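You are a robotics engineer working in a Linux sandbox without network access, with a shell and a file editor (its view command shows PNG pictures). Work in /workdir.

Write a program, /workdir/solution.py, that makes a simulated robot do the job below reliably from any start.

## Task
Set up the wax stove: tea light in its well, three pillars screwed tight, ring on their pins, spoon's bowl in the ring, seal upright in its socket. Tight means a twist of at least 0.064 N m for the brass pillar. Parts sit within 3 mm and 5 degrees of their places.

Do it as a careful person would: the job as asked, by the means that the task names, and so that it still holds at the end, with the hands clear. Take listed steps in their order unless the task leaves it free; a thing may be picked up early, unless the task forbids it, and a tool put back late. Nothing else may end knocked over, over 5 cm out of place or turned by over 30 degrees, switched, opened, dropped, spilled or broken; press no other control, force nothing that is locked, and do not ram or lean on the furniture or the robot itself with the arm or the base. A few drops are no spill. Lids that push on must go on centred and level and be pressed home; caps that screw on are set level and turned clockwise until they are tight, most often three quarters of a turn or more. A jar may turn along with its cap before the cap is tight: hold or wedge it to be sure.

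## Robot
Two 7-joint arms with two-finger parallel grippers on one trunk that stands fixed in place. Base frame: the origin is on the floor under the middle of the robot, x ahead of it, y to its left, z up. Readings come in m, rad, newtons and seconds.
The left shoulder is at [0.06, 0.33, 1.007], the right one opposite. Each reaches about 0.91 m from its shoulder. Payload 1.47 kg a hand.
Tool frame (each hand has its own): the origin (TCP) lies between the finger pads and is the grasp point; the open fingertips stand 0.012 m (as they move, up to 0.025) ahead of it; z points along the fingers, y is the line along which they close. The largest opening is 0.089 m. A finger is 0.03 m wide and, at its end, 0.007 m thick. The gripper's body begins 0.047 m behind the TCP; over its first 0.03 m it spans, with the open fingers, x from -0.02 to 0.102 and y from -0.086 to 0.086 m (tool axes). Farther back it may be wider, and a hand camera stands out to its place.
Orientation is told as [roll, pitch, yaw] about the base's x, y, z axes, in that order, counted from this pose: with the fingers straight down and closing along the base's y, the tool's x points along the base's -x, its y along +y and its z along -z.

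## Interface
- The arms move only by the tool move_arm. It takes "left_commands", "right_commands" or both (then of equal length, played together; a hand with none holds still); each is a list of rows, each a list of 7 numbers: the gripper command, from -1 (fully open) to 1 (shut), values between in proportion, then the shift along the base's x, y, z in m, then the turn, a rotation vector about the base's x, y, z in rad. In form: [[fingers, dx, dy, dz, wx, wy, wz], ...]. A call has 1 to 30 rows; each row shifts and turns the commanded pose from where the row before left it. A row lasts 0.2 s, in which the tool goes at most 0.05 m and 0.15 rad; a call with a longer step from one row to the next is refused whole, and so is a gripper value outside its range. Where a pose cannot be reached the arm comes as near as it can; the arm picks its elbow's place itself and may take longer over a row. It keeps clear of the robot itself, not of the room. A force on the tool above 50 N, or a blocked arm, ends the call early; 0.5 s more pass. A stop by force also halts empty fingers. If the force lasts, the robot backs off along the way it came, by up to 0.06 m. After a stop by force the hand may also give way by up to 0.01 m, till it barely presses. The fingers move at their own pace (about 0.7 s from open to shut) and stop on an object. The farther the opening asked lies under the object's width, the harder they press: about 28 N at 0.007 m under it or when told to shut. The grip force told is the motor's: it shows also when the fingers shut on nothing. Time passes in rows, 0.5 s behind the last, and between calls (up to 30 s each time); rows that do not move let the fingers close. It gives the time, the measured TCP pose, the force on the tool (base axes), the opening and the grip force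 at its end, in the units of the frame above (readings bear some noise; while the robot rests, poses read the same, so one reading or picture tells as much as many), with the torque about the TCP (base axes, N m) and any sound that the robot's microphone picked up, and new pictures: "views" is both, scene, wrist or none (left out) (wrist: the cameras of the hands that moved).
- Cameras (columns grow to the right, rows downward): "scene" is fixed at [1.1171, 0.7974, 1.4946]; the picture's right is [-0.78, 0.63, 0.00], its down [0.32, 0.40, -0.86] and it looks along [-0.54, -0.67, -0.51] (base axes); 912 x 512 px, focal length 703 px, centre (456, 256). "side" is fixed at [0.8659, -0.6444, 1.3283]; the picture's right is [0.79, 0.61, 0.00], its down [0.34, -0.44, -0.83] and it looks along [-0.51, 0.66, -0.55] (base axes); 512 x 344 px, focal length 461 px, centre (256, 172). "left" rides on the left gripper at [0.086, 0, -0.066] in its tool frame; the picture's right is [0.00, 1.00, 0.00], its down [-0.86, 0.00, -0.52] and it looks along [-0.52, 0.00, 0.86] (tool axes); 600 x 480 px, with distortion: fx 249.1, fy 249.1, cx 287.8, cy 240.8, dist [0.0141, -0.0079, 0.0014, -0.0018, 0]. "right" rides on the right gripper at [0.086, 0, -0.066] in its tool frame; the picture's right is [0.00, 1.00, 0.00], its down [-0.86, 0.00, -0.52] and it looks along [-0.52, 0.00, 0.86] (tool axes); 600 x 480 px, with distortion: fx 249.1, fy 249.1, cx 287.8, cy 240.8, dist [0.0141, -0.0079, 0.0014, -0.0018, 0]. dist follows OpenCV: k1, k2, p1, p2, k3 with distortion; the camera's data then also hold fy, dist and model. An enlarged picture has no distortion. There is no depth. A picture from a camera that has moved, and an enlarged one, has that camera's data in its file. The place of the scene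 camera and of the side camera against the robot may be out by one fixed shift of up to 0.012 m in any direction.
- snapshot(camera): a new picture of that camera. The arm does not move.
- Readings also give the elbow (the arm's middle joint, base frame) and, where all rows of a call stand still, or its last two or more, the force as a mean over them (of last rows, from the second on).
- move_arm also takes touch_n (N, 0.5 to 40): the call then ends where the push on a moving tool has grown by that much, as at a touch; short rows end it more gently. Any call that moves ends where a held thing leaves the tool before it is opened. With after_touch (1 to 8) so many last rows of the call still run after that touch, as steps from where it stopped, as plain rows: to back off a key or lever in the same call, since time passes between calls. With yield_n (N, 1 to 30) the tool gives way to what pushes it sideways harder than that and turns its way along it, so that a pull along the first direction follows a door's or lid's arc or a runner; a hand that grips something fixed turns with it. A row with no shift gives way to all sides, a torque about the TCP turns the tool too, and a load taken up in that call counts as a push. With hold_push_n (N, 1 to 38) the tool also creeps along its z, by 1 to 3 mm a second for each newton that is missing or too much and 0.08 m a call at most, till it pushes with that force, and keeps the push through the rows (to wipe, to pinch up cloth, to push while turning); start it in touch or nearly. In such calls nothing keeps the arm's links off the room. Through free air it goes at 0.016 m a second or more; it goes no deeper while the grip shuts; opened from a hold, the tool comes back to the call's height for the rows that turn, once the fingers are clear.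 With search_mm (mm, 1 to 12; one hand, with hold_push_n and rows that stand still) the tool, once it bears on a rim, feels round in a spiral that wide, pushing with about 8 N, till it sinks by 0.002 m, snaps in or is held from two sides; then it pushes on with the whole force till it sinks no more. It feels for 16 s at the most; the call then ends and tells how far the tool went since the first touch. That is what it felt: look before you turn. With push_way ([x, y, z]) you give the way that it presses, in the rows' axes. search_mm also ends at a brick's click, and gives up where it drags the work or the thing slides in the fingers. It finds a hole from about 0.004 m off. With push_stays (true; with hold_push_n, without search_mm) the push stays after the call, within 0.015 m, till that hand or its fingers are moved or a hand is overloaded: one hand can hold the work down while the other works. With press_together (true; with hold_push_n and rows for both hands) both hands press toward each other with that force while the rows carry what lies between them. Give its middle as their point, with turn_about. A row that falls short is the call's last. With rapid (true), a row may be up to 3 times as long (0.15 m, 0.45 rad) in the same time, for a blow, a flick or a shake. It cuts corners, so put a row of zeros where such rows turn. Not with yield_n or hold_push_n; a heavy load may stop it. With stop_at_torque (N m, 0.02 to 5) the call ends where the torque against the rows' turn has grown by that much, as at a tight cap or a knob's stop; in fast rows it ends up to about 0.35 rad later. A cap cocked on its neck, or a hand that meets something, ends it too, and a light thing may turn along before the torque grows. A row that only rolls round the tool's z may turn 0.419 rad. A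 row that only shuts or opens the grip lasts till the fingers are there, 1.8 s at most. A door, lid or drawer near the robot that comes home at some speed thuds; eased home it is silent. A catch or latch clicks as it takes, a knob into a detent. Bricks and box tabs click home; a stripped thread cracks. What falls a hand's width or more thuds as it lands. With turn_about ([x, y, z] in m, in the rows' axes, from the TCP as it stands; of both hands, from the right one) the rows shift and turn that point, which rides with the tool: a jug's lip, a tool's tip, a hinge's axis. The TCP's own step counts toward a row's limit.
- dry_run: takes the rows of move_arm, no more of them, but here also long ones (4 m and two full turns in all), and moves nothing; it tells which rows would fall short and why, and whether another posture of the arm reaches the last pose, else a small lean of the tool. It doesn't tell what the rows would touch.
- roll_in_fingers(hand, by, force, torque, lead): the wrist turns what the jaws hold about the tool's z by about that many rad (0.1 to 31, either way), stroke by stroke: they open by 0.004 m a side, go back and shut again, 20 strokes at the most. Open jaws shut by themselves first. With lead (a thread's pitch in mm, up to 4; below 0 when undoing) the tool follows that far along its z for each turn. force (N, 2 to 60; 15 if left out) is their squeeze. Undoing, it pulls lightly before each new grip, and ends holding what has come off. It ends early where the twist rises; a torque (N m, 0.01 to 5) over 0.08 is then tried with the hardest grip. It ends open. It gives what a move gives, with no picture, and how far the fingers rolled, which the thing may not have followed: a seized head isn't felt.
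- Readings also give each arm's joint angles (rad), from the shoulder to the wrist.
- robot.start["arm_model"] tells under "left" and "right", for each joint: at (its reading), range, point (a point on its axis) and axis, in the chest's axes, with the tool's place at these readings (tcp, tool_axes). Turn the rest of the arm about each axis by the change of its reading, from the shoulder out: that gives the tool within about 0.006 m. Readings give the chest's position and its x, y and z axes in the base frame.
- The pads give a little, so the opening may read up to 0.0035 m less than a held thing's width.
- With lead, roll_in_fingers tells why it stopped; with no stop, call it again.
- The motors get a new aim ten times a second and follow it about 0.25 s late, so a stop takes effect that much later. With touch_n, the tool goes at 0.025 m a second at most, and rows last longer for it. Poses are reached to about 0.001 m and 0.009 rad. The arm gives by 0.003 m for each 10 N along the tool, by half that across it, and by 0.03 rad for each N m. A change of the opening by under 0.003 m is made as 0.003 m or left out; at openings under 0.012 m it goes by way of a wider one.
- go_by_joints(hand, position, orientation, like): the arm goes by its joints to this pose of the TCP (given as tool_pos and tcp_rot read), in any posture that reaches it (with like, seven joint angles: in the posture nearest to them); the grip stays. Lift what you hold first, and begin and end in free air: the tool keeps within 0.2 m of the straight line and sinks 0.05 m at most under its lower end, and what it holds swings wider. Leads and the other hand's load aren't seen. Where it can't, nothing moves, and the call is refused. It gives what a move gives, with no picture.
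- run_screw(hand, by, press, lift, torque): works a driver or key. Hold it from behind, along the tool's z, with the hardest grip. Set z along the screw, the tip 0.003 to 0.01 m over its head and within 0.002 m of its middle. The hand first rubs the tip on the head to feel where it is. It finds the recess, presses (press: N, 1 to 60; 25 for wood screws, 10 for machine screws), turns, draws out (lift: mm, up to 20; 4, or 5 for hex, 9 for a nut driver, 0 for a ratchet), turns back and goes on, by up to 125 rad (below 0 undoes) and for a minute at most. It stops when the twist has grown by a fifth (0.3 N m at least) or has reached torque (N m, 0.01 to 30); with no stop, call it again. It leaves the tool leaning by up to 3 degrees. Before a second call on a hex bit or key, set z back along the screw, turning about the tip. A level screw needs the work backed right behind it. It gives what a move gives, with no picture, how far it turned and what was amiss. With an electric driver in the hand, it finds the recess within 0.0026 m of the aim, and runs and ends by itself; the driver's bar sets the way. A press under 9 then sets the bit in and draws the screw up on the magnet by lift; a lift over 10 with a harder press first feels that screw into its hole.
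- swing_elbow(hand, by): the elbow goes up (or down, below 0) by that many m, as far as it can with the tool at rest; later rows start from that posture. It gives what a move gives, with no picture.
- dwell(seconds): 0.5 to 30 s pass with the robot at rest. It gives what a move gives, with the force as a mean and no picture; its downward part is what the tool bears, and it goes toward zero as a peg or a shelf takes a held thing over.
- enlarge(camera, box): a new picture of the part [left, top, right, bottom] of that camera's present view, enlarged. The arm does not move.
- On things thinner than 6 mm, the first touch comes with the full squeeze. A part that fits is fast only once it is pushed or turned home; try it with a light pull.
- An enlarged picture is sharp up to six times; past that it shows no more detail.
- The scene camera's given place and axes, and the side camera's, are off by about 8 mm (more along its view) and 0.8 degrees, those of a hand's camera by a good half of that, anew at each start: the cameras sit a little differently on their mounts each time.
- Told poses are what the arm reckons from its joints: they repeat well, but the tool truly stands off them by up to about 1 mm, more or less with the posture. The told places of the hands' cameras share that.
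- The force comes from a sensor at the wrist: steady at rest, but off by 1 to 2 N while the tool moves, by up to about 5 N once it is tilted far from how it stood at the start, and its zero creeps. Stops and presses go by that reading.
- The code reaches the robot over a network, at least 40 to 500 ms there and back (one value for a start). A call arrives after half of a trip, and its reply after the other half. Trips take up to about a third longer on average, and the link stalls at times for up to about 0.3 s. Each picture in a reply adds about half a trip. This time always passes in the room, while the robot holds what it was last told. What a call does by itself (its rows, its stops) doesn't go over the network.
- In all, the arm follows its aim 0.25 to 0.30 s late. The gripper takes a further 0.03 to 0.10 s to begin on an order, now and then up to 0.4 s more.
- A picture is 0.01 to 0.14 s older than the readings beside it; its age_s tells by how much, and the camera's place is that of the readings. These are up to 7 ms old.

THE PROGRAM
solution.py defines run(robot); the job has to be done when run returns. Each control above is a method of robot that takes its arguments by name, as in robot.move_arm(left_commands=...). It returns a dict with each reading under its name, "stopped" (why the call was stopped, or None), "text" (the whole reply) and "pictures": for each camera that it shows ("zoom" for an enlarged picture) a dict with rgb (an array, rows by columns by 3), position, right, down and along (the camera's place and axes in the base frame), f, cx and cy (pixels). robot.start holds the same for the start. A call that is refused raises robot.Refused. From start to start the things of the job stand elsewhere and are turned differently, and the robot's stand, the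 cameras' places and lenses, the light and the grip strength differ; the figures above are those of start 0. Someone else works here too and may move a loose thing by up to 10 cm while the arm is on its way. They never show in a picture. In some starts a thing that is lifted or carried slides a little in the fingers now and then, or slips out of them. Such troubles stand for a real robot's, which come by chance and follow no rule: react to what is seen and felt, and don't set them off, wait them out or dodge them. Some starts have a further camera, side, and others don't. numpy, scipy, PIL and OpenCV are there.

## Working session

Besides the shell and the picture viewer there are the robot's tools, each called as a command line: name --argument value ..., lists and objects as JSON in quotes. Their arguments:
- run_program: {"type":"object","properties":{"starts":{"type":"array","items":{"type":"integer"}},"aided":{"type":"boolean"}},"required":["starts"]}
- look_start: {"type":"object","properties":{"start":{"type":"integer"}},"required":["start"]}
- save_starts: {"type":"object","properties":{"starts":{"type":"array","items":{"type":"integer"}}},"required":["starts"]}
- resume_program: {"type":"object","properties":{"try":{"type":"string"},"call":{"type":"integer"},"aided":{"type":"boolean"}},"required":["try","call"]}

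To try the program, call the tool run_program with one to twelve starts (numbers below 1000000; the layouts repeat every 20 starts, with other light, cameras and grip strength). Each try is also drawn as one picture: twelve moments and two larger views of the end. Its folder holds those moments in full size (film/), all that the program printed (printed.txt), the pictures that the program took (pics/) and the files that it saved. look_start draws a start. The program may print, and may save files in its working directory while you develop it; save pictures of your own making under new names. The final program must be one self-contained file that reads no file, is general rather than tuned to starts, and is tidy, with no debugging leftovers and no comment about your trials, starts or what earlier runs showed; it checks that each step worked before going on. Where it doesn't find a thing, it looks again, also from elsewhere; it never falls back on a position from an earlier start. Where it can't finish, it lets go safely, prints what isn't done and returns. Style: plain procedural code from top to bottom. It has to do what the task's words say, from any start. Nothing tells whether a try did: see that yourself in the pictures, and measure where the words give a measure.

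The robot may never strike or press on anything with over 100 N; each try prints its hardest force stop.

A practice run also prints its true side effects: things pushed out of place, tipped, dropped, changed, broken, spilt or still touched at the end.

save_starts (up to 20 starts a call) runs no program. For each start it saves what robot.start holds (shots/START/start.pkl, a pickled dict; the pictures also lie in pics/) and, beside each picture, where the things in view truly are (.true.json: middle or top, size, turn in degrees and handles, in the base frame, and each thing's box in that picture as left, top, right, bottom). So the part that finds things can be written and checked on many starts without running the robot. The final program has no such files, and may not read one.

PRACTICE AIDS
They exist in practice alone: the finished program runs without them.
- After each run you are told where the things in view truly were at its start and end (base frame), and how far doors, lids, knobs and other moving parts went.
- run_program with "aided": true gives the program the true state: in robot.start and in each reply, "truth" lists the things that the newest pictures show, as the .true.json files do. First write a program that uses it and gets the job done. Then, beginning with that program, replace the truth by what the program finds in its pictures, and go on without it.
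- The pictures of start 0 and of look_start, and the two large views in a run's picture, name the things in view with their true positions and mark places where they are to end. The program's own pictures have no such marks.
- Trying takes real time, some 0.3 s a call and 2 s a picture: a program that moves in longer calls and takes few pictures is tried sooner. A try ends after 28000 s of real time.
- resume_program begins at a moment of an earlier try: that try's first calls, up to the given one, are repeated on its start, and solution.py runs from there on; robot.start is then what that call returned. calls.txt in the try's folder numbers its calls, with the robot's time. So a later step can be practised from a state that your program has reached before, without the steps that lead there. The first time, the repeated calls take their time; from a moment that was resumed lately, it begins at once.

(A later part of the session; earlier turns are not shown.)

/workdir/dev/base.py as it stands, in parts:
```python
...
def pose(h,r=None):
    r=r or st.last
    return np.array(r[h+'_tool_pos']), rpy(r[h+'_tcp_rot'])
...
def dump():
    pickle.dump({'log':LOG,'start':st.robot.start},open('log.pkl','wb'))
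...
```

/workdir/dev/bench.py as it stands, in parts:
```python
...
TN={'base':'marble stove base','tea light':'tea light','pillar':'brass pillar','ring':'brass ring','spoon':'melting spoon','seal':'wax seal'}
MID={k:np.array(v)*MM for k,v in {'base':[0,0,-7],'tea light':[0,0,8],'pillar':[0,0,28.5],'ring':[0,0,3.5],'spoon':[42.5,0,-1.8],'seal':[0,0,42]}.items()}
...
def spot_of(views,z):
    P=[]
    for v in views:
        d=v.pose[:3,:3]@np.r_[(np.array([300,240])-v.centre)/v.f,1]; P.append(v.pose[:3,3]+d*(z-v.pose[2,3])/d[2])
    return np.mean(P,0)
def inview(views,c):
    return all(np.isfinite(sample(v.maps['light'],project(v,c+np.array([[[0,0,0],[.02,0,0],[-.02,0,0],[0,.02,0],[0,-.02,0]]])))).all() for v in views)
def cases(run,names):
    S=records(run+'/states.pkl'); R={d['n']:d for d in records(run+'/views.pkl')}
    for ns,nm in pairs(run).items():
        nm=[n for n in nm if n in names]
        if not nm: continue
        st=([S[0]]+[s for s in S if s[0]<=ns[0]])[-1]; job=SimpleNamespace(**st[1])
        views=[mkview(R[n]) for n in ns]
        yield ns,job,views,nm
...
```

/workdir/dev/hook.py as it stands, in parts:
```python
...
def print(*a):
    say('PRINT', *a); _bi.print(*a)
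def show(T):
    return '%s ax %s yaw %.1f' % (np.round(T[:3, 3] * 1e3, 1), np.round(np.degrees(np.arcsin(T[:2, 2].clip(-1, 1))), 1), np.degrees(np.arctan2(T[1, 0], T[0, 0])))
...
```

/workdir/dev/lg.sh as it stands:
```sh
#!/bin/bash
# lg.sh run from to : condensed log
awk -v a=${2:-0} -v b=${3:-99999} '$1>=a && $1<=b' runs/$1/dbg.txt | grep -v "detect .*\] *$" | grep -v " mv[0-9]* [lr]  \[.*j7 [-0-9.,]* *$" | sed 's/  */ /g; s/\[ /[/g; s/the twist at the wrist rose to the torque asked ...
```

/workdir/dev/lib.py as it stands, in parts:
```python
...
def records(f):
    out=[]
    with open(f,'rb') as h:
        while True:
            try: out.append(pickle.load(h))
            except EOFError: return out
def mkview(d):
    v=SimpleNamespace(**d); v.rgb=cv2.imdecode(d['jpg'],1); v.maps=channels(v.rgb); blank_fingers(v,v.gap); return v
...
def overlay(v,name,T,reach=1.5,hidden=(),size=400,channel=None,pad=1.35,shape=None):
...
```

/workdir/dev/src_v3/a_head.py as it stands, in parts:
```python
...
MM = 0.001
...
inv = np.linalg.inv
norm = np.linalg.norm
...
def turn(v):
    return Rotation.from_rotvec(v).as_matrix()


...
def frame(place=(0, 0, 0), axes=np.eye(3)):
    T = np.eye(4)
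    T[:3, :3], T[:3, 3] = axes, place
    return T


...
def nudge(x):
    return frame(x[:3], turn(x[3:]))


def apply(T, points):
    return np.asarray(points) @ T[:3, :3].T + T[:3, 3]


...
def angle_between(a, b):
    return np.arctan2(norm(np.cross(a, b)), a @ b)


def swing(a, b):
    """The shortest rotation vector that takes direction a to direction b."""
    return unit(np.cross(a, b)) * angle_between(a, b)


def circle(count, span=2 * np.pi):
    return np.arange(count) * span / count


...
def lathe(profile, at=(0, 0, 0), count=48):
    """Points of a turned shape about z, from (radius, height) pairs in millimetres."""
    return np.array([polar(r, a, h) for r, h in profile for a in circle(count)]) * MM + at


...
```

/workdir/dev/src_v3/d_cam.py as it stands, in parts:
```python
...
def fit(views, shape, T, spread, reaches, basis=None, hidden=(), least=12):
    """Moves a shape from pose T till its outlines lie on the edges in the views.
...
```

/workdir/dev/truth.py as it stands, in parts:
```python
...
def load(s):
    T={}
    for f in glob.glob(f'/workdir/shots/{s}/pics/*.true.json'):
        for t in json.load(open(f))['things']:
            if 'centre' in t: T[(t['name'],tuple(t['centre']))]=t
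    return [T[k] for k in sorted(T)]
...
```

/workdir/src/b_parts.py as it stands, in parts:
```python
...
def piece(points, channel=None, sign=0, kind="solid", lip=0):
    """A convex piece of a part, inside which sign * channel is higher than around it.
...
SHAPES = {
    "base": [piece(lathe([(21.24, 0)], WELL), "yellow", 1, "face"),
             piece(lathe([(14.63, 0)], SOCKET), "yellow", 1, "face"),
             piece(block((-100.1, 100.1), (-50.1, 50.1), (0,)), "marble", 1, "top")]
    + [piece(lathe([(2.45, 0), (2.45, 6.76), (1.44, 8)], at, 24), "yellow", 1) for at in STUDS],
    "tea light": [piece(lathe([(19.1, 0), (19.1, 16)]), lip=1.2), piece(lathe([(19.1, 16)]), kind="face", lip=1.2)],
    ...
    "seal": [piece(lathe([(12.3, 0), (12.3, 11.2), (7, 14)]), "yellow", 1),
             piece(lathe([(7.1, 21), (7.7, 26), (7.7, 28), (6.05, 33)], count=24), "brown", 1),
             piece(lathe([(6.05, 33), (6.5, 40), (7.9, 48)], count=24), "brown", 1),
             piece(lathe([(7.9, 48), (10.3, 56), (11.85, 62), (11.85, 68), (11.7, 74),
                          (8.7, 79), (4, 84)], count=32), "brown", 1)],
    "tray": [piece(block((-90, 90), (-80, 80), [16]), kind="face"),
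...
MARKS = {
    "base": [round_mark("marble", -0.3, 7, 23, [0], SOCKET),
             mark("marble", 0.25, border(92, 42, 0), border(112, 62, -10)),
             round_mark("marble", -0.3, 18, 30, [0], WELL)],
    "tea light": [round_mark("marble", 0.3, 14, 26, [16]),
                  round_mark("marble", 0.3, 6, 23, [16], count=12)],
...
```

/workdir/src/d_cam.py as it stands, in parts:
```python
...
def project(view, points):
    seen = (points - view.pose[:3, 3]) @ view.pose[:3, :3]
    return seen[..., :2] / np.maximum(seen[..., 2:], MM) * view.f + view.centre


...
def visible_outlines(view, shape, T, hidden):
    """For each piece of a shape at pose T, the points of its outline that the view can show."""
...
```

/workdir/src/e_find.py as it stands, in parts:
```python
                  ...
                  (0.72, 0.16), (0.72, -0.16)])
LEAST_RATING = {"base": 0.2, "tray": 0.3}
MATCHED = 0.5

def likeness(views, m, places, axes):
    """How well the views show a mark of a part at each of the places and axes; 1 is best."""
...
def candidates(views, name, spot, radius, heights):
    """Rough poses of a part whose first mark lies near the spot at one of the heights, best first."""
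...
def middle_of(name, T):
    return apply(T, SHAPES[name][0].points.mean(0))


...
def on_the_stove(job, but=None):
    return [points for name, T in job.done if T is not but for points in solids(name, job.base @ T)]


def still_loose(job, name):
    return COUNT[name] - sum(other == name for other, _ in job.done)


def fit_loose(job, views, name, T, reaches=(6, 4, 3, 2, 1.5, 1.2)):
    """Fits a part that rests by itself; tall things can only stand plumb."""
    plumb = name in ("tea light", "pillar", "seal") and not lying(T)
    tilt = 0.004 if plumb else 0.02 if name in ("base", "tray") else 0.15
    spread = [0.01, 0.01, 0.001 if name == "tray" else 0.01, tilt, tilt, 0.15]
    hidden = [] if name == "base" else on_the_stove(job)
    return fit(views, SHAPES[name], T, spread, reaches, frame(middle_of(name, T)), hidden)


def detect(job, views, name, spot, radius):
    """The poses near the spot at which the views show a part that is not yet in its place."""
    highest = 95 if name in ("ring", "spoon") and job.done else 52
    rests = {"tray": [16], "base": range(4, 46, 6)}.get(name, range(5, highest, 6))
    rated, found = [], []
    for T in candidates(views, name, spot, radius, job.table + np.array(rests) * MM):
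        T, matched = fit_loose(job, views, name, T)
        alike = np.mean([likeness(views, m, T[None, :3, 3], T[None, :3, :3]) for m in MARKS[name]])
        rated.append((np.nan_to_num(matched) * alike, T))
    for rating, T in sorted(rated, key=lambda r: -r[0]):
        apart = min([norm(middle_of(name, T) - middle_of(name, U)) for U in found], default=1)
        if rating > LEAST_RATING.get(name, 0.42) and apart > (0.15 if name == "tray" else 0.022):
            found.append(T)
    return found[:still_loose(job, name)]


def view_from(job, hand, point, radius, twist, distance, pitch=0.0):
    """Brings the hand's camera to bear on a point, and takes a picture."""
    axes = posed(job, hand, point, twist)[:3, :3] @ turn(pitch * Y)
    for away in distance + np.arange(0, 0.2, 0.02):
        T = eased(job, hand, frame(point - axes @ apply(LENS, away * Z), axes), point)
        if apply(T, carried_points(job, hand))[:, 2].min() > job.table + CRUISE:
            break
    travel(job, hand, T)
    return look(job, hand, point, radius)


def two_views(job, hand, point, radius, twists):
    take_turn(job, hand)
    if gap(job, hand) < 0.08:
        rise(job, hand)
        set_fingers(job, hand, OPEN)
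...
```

```bash
cd /workdir && cat > /tmp/v.py <<'E'
exec(open('dev/bench.py').read().split("if __name__")[0])
R=[d for d in records('runs/016_start105/views.pkl') if 443<d['n']<452]
print([(d['n'],d['f']) for d in R])
views=[mkview(d) for d in R[:2]]
job=SimpleNamespace(**records('runs/016_start105/states.pkl')[-1][1])
T=frame([.5864,-.3466,.7724],turn(np.radians(178.4)*Z)@turn(np.radians(91)*Y))
T,q=fit_loose(job,views,'seal',T); print(show(T),q)
SHAPES['seal'].append(piece(lathe([(6.5,14),(6.5,21)],count=24),'yellow',1))
cv2.imwrite('/tmp/m.png',np.hstack([overlay(v,'seal',T,1.2,size=700,pad=1.1) for v in views])[...,::-1])
E
python3 /tmp/v.py
```

```text
[(446, 978.1), (449, 969.9)]
[ 585.45 -346.4   772.1 ] ax [-57.27   1.59] yaw 49.6 0.7936117936117936
```

View /tmp/m.png

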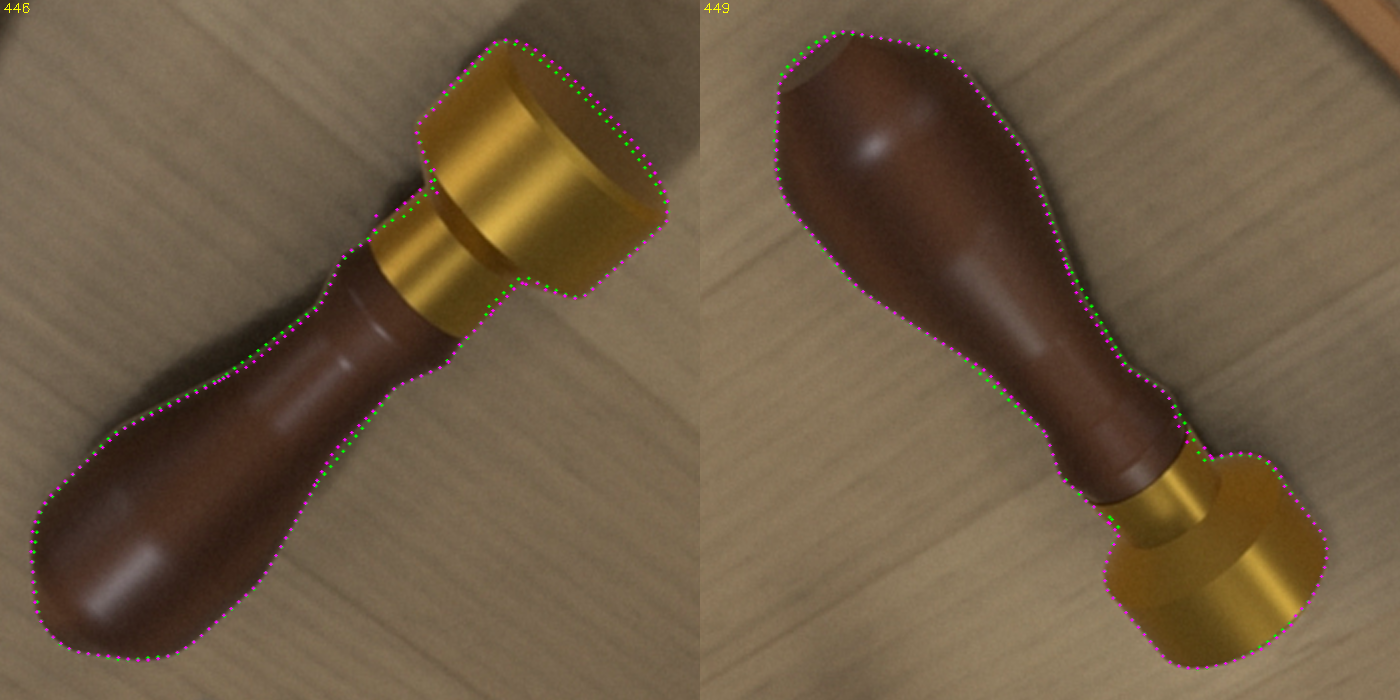

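```bash
cd /workdir && dev/lg.sh 016_start107 1040 1132 200 | grep -v "detect seal\|fit base\|fit [tpr]"; grep -h "detect tray" runs/016_start107/dbg.txt | cut -c1-200; grep -A9 "PLAN spoon" runs/011_start47/dbg.txt | cut -c1-200 | head -12
```

```text
1046.1 detect spoon [504, 507] 1.3s [0.73 0.73 0.28 0.45 0.4 ] [494. -252.1 772.3] [-12.7 8.1] yaw 92.9 ERR [1.3 -0.5 -3.1] t15
1046.1 FOUND spoon [([0.491, -0.21, 0.767], 15)]
1046.1 PLAN spoon right 0.4s cost 6.3 open 17 held [63.7 -0.7 15.4] [-8.8 12.3] yaw 180.0 seat [-42. 0. 57.5] ax [0. 0.] yaw 160.2 lean 0.00 tw 4.98 st 0.378 lean 0.26 tw 1.73 st 0.525
1055.3 fit spoon [512] [494. -252.1 773.6] [-14.3 4.5] yaw 94.5 q 0.73 moved [0. -0. 1.3] ERR [0.2 -0.1 0.6] t15
1055.3 fit spoon [504, 507, 512] [494. -252. 772.5] [-14.1 7.8] yaw 92.9 q 0.65 moved [-0. 0.1 0.2] ERR [1.4 -0.3 -2.7] t15
1060.3 #513 mv10 r touch_n=3 [490.1 -188. 793.2] F [-0.4, 0.5, 0.3] gap 16.8 row 10: TOUCH
1061.3 PRINT Setback: the fingers met something beside the spoon
1062.7 BRING spoon after call 515
1072.3 detect spoon [519, 522] 1.4s [0.59 0.56 0.38 0.39 0.44] [493.8 -252.1 772.5] [-12.9 5.4] yaw 90.4 ERR [2.9 0.1 -0.4] t15
1072.3 FOUND spoon [([0.491, -0.21, 0.767], 15)]
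1072.3 PLAN spoon right 0.4s cost 11.5 open 17 held [103.8 -0.7 15.3] [-5.5 12.9] yaw 180.0 seat [-42. 0. 57.5] ax [0. 0.] yaw 170.1 lean 0.00 tw 5.10 st 0.394 lean 0.24 tw 1.49 st 0.526
1082.5 fit spoon [527] [494.2 -251.9 773.8] [-14. 4.] yaw 90.1 q 0.66 moved [0.4 0.1 1.2] ERR [3.6 0.3 2. ] t15
1082.5 fit spoon [519, 522, 527] [494.2 -252. 773.1] [-13.8 4.9] yaw 90.1 q 0.62 moved [0.4 0.1 0.6] ERR [3.6 0.2 0.6] t15
1087.5 #528 mv10 r touch_n=3 [492.9 -148.2 793.2] F [-0.5, 0.1, 0.2] gap 17.1 row 10: TOUCH
1088.5 PRINT Setback: the fingers met something beside the spoon
1089.9 BRING spoon after call 530
1098.2 detect spoon [534, 537] 1.7s [0.55 0.61 0.26 0.41 0.4 ] [493.9 -252.5 772.7] [-14.1 5.1] yaw 88.2 ERR [2.7 -0.4 0.4] t16
1098.2 FOUND spoon [([0.493, -0.21, 0.767], 16)]
1098.2 PRINT Setback: no way was found to take the spoon
1098.2 BRING spoon after call 537
1107.6 detect spoon [540, 543] 1.4s [0.55 0.69 0.31 0.63 0.3 ] [494.1 -252.5 772.5] [-12.6 8.5] yaw 90.6 ERR [1. -0.8 -2.8] t16
1107.6 FOUND spoon [([0.493, -0.21, 0.767], 16)]
1107.6 PLAN spoon right 0.4s cost 18.4 open 17 held [63.7 -0.7 15.5] [-8.7 12.5] yaw 180.0 seat [-42. 0. 57.5] ax [0. 0.] yaw 160.2 lean 0.00 tw 5.02 st 0.380 lean 0.27 tw 1.73 st 0.524
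1119.3 fit spoon [548] [494. -252.4 773.9] [-14.8 5. ] yaw 92.2 q 0.73 moved [-0. 0.1 1.3] ERR [-0.1 -0.3 0.9] t16
1119.3 fit spoon [540, 543, 548] [494. -252.3 773. ] [-14.7 5. ] yaw 92.1 q 0.72 moved [-0. 0.2 0.5] ERR [-0.1 -0.2 0.1] t16
1124.4 #549 mv10 r touch_n=3 [490.8 -188.3 793. ] F [-0.4, 0.0, 0.2] gap 16.8 row 10: TOUCH
1127.3 fit spoon [553] [494.2 -252.4 773.5] [-14.8 4.9] yaw 92.2 q 0.93 moved [0.2 -0. 0.4] ERR [0. -0.3 0.6] t16
1127.3 fit spoon [540, 543, 548, 553] [494.1 -252.3 773.2] [-15.1 4.8] yaw 92.2 q 0.83 moved [0.1 0. 0.1] ERR [-0. -0.2 0.4] t16
1131.2 TRUE in hand spoon [22. -1.4 27. ] est [22.2 -1.9 26.7] tilt 15 z 0.783 call 556
  44.2    detect tray [26, 29] 0.9s [0.83 0.83 0.48 0.49 0.53 0.37 0.48] [ 590.1 -184.9  759.7] ax [0.1 0.1] yaw -90.1 
  78.6    detect tray [48, 51] 1.1s [0.7  0.69 0.43 0.3  0.26 0.35 0.26] [579.4 309.5 758.8] ax [0.2 0.3] yaw 92.2 
 727.5 PLAN spoon right 0.6s cost 4.9 open 17 held [63.7 -0.6 15.6] ax [-8.7 11.6] yaw -180.0 seat [-42.    0.   57.5] ax [0. 0.] yaw 160.2 lean 0.00 tw 4.98 st 0.378 lean 0.25 tw 1.75 st 0.525
 735.6 #292 mv16 r  [ 490.9 -189.   887.8] F [0.4, 0.1, 0.4] gap 87.6 j7 1.4 
 737.1 #293 mv1 r  [ 491.1 -189.   887.9] F [0.5, 0.0, 0.2] gap 16.8 j7 1.4 
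 738.3    fit spoon [295] [ 494.6 -252.1  774.2] ax [-14.5   4.3] yaw 94.6 q 0.90 moved [-0.2  0.6  0.8] ERR [ 0.7 -0.1  1.2] t15
 738.3    fit spoon [287, 290, 295] [ 494.6 -252.1  774.4] ax [-14.7   4.5] yaw 94.5 q 0.86 moved [-0.2  0.6  1.1] ERR [ 0.8 -0.1  1.4] t15
 743.7 #296 mv10 r touch_n=3 [ 489.1 -188.2  793.3] F [0.7, -0.5, 1.6] gap 16.8 j7 1.3 row 10 (right hand): TOUCH
 745.9 #298 mv1 r  [ 488.7 -187.8  794.5] F [0.5, -0.1, 0.3] gap 16.8 j7 1.3 
 747.1    fit spoon [300] [ 494.7 -252.   773.8] ax [-14.5   4.4] yaw 94.4 q 0.98 moved [ 0.   0.1 -0.6] ERR [0.9 0.  0.8] t15
 747.1    fit spoon [287, 290, 295, 300] [ 494.6 -252.1  774.3] ax [-14.6   4.5] yaw 94.5 q 0.89 moved [-0.  -0.  -0.1] ERR [ 0.8 -0.1  1.3] t15
 748.8 #301 mv1 r  [ 488.9 -187.9  794.5] F [0.5, 0.0, 0.2] gap 11.7 j7 1.3 
```

```bash
cd /workdir && python3 - <<'E'
def sub(p,a,b):
    s=open(p).read(); assert s.count(a)==1,(p,a,s.count(a)); open(p,'w').write(s.replace(a,b))
p='src/b_parts.py'
sub(p,'''             piece(lathe([(7.1, 21), (7.7, 26)''','''             piece(lathe([(6.6, 14), (6.6, 21)], count=24), "yellow", 1),
             piece(lathe([(7.1, 21), (7.7, 26)''')
sub(p,'''(8.7, 79), (4, 84)]''','''(8.7, 79), (4, 83.6)]''')
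p='src/e_find.py'
s=open(p).read()
a=s.index('def fit_loose'); b=s.index('def view_from')
s=s[:a]+'''def fit_loose(job, views, name, T, reaches=(6, 4, 3, 2, 1.5, 1.2)):
    """Fits a part that rests by itself; a turned part that is nearly upright stands plumb."""
    plumb = name in TURNED and angle_between(T[:3, 2], Z) < 0.13
    pivot = frame(middle_of(name, T))
    if plumb:
        T = pivot @ frame(axes=turn(swing(T[:3, 2], Z))) @ inv(pivot) @ T
    tilt = 0.004 if plumb else 0.02 if name in ("base", "tray") else 0.15
    spread = [0.01, 0.01, 0.001 if name == "tray" else 0.01, tilt, tilt, 0.15]
    return fit(views, SHAPES[name], T, spread, reaches, pivot, [] if name == "base" else on_the_stove(job))


def rated_fit(job, views, name, T):
    T, matched = fit_loose(job, views, name, T)
    alike = np.mean([likeness(views, m, T[None, :3, 3], T[None, :3, :3]) for m in MARKS[name]])
    return np.nan_to_num(matched) * alike, T


def best_fit(job, views, name, rating, T):
    """Fits a part again from poses round a doubtful one, since a fit may catch on a wrong edge."""
    for jolt in JOLTS:
        if rating < SURE:
            pivot = frame(middle_of(name, T))
            new_rating, U = rated_fit(job, views, name, pivot @ nudge(jolt) @ inv(pivot) @ T)
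            if new_rating > rating + 0.03:
                rating, T = new_rating, U
    return rating, T


def distinct(name, rated, count):
    """The best of the rated poses that lie apart from each other, best first."""
    kept = []
    for rating, T in sorted(rated, key=lambda r: -r[0]):
        apart = min([norm(apply(T - U, SHAPES[name][0].points.mean(0))) for _, U in kept], default=1)
        if rating > HINTED and apart > {"tray": 0.15, "pillar": 0.011}.get(name, 0.022):
            kept.append((rating, T))
    return kept[:count]


def detect(job, views, name, spot, radius):
    """Ratings and poses of what looks like a part near the spot that is not yet in its place."""
    highest = 95 if name in ("ring", "spoon") and job.done else 52
    rests = {"tray": [16], "base": range(4, 46, 6)}.get(name, range(5, highest, 6))
    count = still_loose(job, name)
    rated = [rated_fit(job, views, name, T)
             for T in candidates(views, name, spot, radius, job.table + np.array(rests) * MM)]
    if name in job.loose:
        rated = [best_fit(job, views, name, *r) for r in distinct(name, rated, count + 1)]
    return distinct(name, rated, count)


'''+s[b:]
s=s.replace('''LEAST_RATING = {"base": 0.2, "tray": 0.3}
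''','''HINTED, SEEN, SURE = 0.2, 0.42, 0.75
JOLTS = [s * v for v in np.diag([0.004] * 3 + [0.14] * 2 + [0.07])[::-1] for s in (1, -1)]
TURNED = ("tea light", "pillar", "seal")
''')
open(p,'w').write(s)
E
cat > dev/mkcases.py <<'E'
# collects hard and easy detect cases into dev/cases.pkl
exec(open('dev/bench.py').read().split("if __name__")[0])
rng=np.random.default_rng(0); out=[]
for run in sys.argv[1:]:
    S=records(run+'/states.pkl'); R={d['n']:d for d in records(run+'/views.pkl')}; seen={}
    for l in open(run+'/dbg.txt'):
        m=re.search(r'detect (tea light|pillar|ring|spoon|seal) \[(\d+), (\d+)\]',l)
        if not m: continue
        name,ns=m[1],(int(m[2]),int(m[3]))
        st=([S[0]]+[s for s in S if s[0]<=ns[0]])[-1]; job=SimpleNamespace(**st[1])
        ds=[R[n] for n in ns]; views=[SimpleNamespace(**d) for d in ds]
        spot=spot_of(views,job.table+.02); radius=.05 if views[0].f>700 else .16 if norm(views[0].pose[:3,3]-spot)<.33 else .22
        T=list({tuple(t['centre']):t for d in ds for t in d['truth'] or [] if t['name']==TN[name] and 'centre' in t}.values())
        T=[t for t in T if all(norm(apply(job.base@P,MID[name])-t['centre'])>.006 for n,P in job.done if n==name)]
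        near=[t for t in T if abs(np.array(t['centre'])-spot)[:2].max()<radius-.03]
        key=(name,tuple(sorted(tuple(np.round(t['centre'],2)) for t in near)))
        hard=any(t['tilt']>3 for t in near)
        seen[key]=seen.get(key,0)+1
        if seen[key]<=(4 if hard else 1) and (hard or rng.random()<.35):
            out.append((run[5:],ns,name,job,ds,spot,radius,T,near))
pickle.dump(out,open('dev/cases.pkl','wb')); 
from collections import Counter; print(Counter((c[2],bool(c[8])) for c in out))
E
python3 dev/mkcases.py runs/016_start10* runs/015_start* ; ls -la dev/cases.pkl
cat > dev/b3.py <<'E'
# b3.py names [patch.py]: detect on the cached cases
exec(open('dev/bench.py').read().split("if __name__")[0])
if len(sys.argv)>2: exec(open(sys.argv[2]).read())
import multiprocessing as mp
cv2.setNumThreads(1)
C=[c for c in pickle.load(open('dev/cases.pkl','rb')) if c[2] in sys.argv[1].split(',')]
def one(i):
    run,ns,name,job,ds,spot,radius,T,near=C[i]; views=[mkview(d) for d in ds]
    t0=time.process_time(); F=detect(job,views,name,spot,radius); dt=time.process_time()-t0; o=[]
    for t in near:
        if inview(views,np.array(t['centre'])):
            e,r,U=min([(norm(apply(U,MID[name])-t['centre'])*1e3,r,U) for r,U in F],key=lambda x:x[0],default=(99,0,np.eye(4)))
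            o.append((name,'T',r if e<15 else 0,e,run,ns,t['tilt'],round(np.degrees(angle_between(U[:3,2],Z))),radius,dt))
    for r,U in F:
        e=min([norm(apply(U,MID[name])-t['centre'])*1e3 for t in T],default=99)
        if e>15: o.append((name,'F',r,e,run,ns,0,round(np.degrees(angle_between(U[:3,2],Z))),radius,dt))
    return o
with mp.Pool(2) as p: L=[x for o in p.map(one,range(len(C)),1) for x in o]
f=lambda x:'   %s r %.2f e %.1f %s %s tilt %s/%s rad %s'%x[1:9]
for n in sorted({x[0] for x in L}):
    T=[x for x in L if x[:2]==(n,'T')]; F=sorted([x for x in L if x[:2]==(n,'F')],key=lambda x:-x[2])
    print(n,len(T),'rating pct 5/10/25/50',np.percentile([x[2] for x in T],[5,10,25,50]).round(2),'err pct 50/75/90',np.percentile([x[3] for x in T],[50,75,90]).round(1),'time %.1f'%np.mean([x[9] for x in T]),'false',len(F))
    for x in sorted([x for x in T if x[2]<.45 or x[3]>2.8 or abs(x[6]-x[7])>6],key=lambda x:-x[2])[:12]: print(f(x))
    for x in F[:4]: print(f(x))
E
export OMP_NUM_THREADS=1 OPENBLAS_NUM_THREADS=1; time python3 dev/b3.py "tea light,pillar,ring,spoon,seal"
```

```text
Counter({('spoon', True): 66, ('pillar', True): 37, ('seal', True): 20, ('seal', False): 10, ('pillar', False): 8, ('ring', True): 8, ('tea light', True): 8, ('spoon', False): 6, ('ring', False): 6, ('tea light', False): 5})
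-rw-r--r-- 1 agent agent 41607725 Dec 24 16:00 dev/cases.pkl
pillar 57 rating pct 5/10/25/50 [0.41 0.59 0.75 0.88] err pct 50/75/90 [0.9 1.2 2.3] time 1.0 false 8
   T r 0.81 e 3.5 016_start101 (239, 242) tilt 61/56 rad 0.16
   T r 0.69 e 6.5 016_start103 (216, 219) tilt 90/90 rad 0.05
   T r 0.00 e 200.7 016_start103 (222, 225) tilt 90/50 rad 0.22
   T r 0.00 e 16.7 016_start104 (113, 116) tilt 0/0 rad 0.16
   T r 0.00 e 42.7 015_start58 (306, 309) tilt 0/76 rad 0.16
   F r 0.82 e 184.9 016_start100 (170, 173) tilt 0/0 rad 0.16
   F r 0.61 e 29.1 016_start104 (113, 116) tilt 0/0 rad 0.16
   F r 0.46 e 200.7 016_start103 (222, 225) tilt 0/50 rad 0.22
   F r 0.27 e 16.6 016_start106 (144, 147) tilt 0/55 rad 0.05
ring 8 rating pct 5/10/25/50 [0.82 0.82 0.84 0.87] err pct 50/75/90 [0.9 1.3 1.5] time 0.8 false 1
   F r 0.22 e 638.2 015_start53 (48, 51) tilt 0/20 rad 0.22
seal 19 rating pct 5/10/25/50 [0.45 0.46 0.54 0.71] err pct 50/75/90 [1.  1.4 1.7] time 2.3 false 6
   T r 0.41 e 1.0 016_start100 (502, 505) tilt 91/92 rad 0.22
   F r 0.39 e 710.8 015_start53 (48, 51) tilt 0/57 rad 0.22
   F r 0.34 e 739.0 015_start55 (47, 50) tilt 0/91 rad 0.22
   F r 0.33 e 801.7 015_start65 (47, 50) tilt 0/102 rad 0.22
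   F r 0.32 e 801.0 016_start105 (47, 50) tilt 0/90 rad 0.22
spoon 63 rating pct 5/10/25/50 [0.57 0.61 0.65 0.76] err pct 50/75/90 [1.  1.6 1.8] time 1.5 false 6
   T r 0.33 e 0.5 016_start102 (417, 420) tilt 90/16 rad 0.22
   T r 0.31 e 4.7 016_start102 (365, 368) tilt 90/21 rad 0.16
   T r 0.20 e 5.9 016_start102 (371, 374) tilt 90/12 rad 0.22
   F r 0.29 e 747.8 015_start57 (47, 50) tilt 0/5 rad 0.22
   F r 0.28 e 740.0 016_start102 (47, 50) tilt 0/8 rad 0.22
   F r 0.25 e 777.5 016_start103 (47, 50) tilt 0/8 rad 0.22
   F r 0.24 e 820.5 015_start65 (47, 50) tilt 0/7 rad 0.22
tea light 8 rating pct 5/10/25/50 [0.74 0.75 0.75 0.77] err pct 50/75/90 [1.6 2.  2.2] time 0.3 false 3
   F r 0.35 e 416.0 015_start57 (25, 28) tilt 0/6 rad 0.22
   F r 0.27 e 556.6 015_start53 (26, 29) tilt 0/0 rad 0.22
   F r 0.22 e 575.2 016_start101 (28, 31) tilt 0/0 rad 0.22
real	1m59.875s
user	3m39.658s
sys	0m15.611s
```

```bash
cd /workdir && cat > dev/vc.py <<'E'
# vc.py run:n:name ... : overlays for cached cases
exec(open('dev/bench.py').read().split("if __name__")[0])
C=pickle.load(open('dev/cases.pkl','rb')); rows=[]
for a in sys.argv[1:]:
    r,n,name=a.split(':')
    run,ns,name,job,ds,spot,radius,T,near=[c for c in C if c[0].endswith(r) and c[1][0]==int(n) and c[2]==name][0]
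    views=[mkview(d) for d in ds]; F=detect(job,views,name,spot,radius)
    print(a,[('%.2f'%r,show(U)) for r,U in F],[(t['centre'],t['tilt']) for t in T])
    for v in views:
        im=v.rgb.copy()
        for r,U in F:
            for part,spots,_ in visible_outlines(v,SHAPES[name],U,[]):
                for p in project(v,spots): cv2.circle(im,tuple((p*16).astype(int).tolist()),12,(0,255,0),-1,cv2.LINE_AA,4)
        c=project(v,np.array([t['centre'] for t in near or T])).mean(0).clip([150,120],[450,360]).astype(int)
        rows.append(cv2.resize(im[c[1]-120:c[1]+120,c[0]-150:c[0]+150],(400,320),interpolation=cv2.INTER_CUBIC))
while len(rows)%4: rows.append(rows[0]*0)
cv2.imwrite('/tmp/m.png',np.vstack([np.hstack(rows[i:i+4]) for i in range(0,len(rows),4)])[...,::-1])
E
python3 dev/vc.py 100:170:pillar 104:113:pillar 103:222:pillar 103:216:pillar 102:417:spoon 101:239:pillar
```

```text
100:170:pillar [('0.91', '[567.1  133.47 766.27] ax [0.01 0.  ] yaw 0.0'), ('0.82', '[626.4  -40.78 782.24] ax [-0.  0.] yaw -0.1')] [([0.563, 0.24, 0.796], 0), ([0.568, 0.134, 0.796], 0)]
104:113:pillar [('0.74', '[592.79 264.2  766.6 ] ax [-0. -0.] yaw -0.0'), ('0.68', '[622.05 328.56 766.68] ax [-0.01  0.  ] yaw 0.1'), ('0.61', '[607.57 330.07 741.62] ax [0. 0.] yaw 0.1')] [([0.622, 0.329, 0.796], 0), ([0.61, 0.317, 0.796], 0), ([0.593, 0.265, 0.796], 0)]
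103:222:pillar [('0.46', '[786.74 237.79 744.42] ax [-43.88   3.  ] yaw -176.8')] [([0.605, 0.36, 0.774], 90)]
103:216:pillar [('0.69', '[616.07 340.8  774.55] ax [-25.75  51.18] yaw -150.3')] [([0.605, 0.36, 0.774], 90)]
102:417:spoon [('0.33', '[ 402.57 -109.3   786.31] ax [-6.96 14.05] yaw 89.9')] [([0.403, -0.069, 0.774], 90)]
101:239:pillar [('0.81', '[649.23  60.15 764.88] ax [-29.64 -36.91] yaw -120.1')] [([0.633, 0.043, 0.778], 61)]
```

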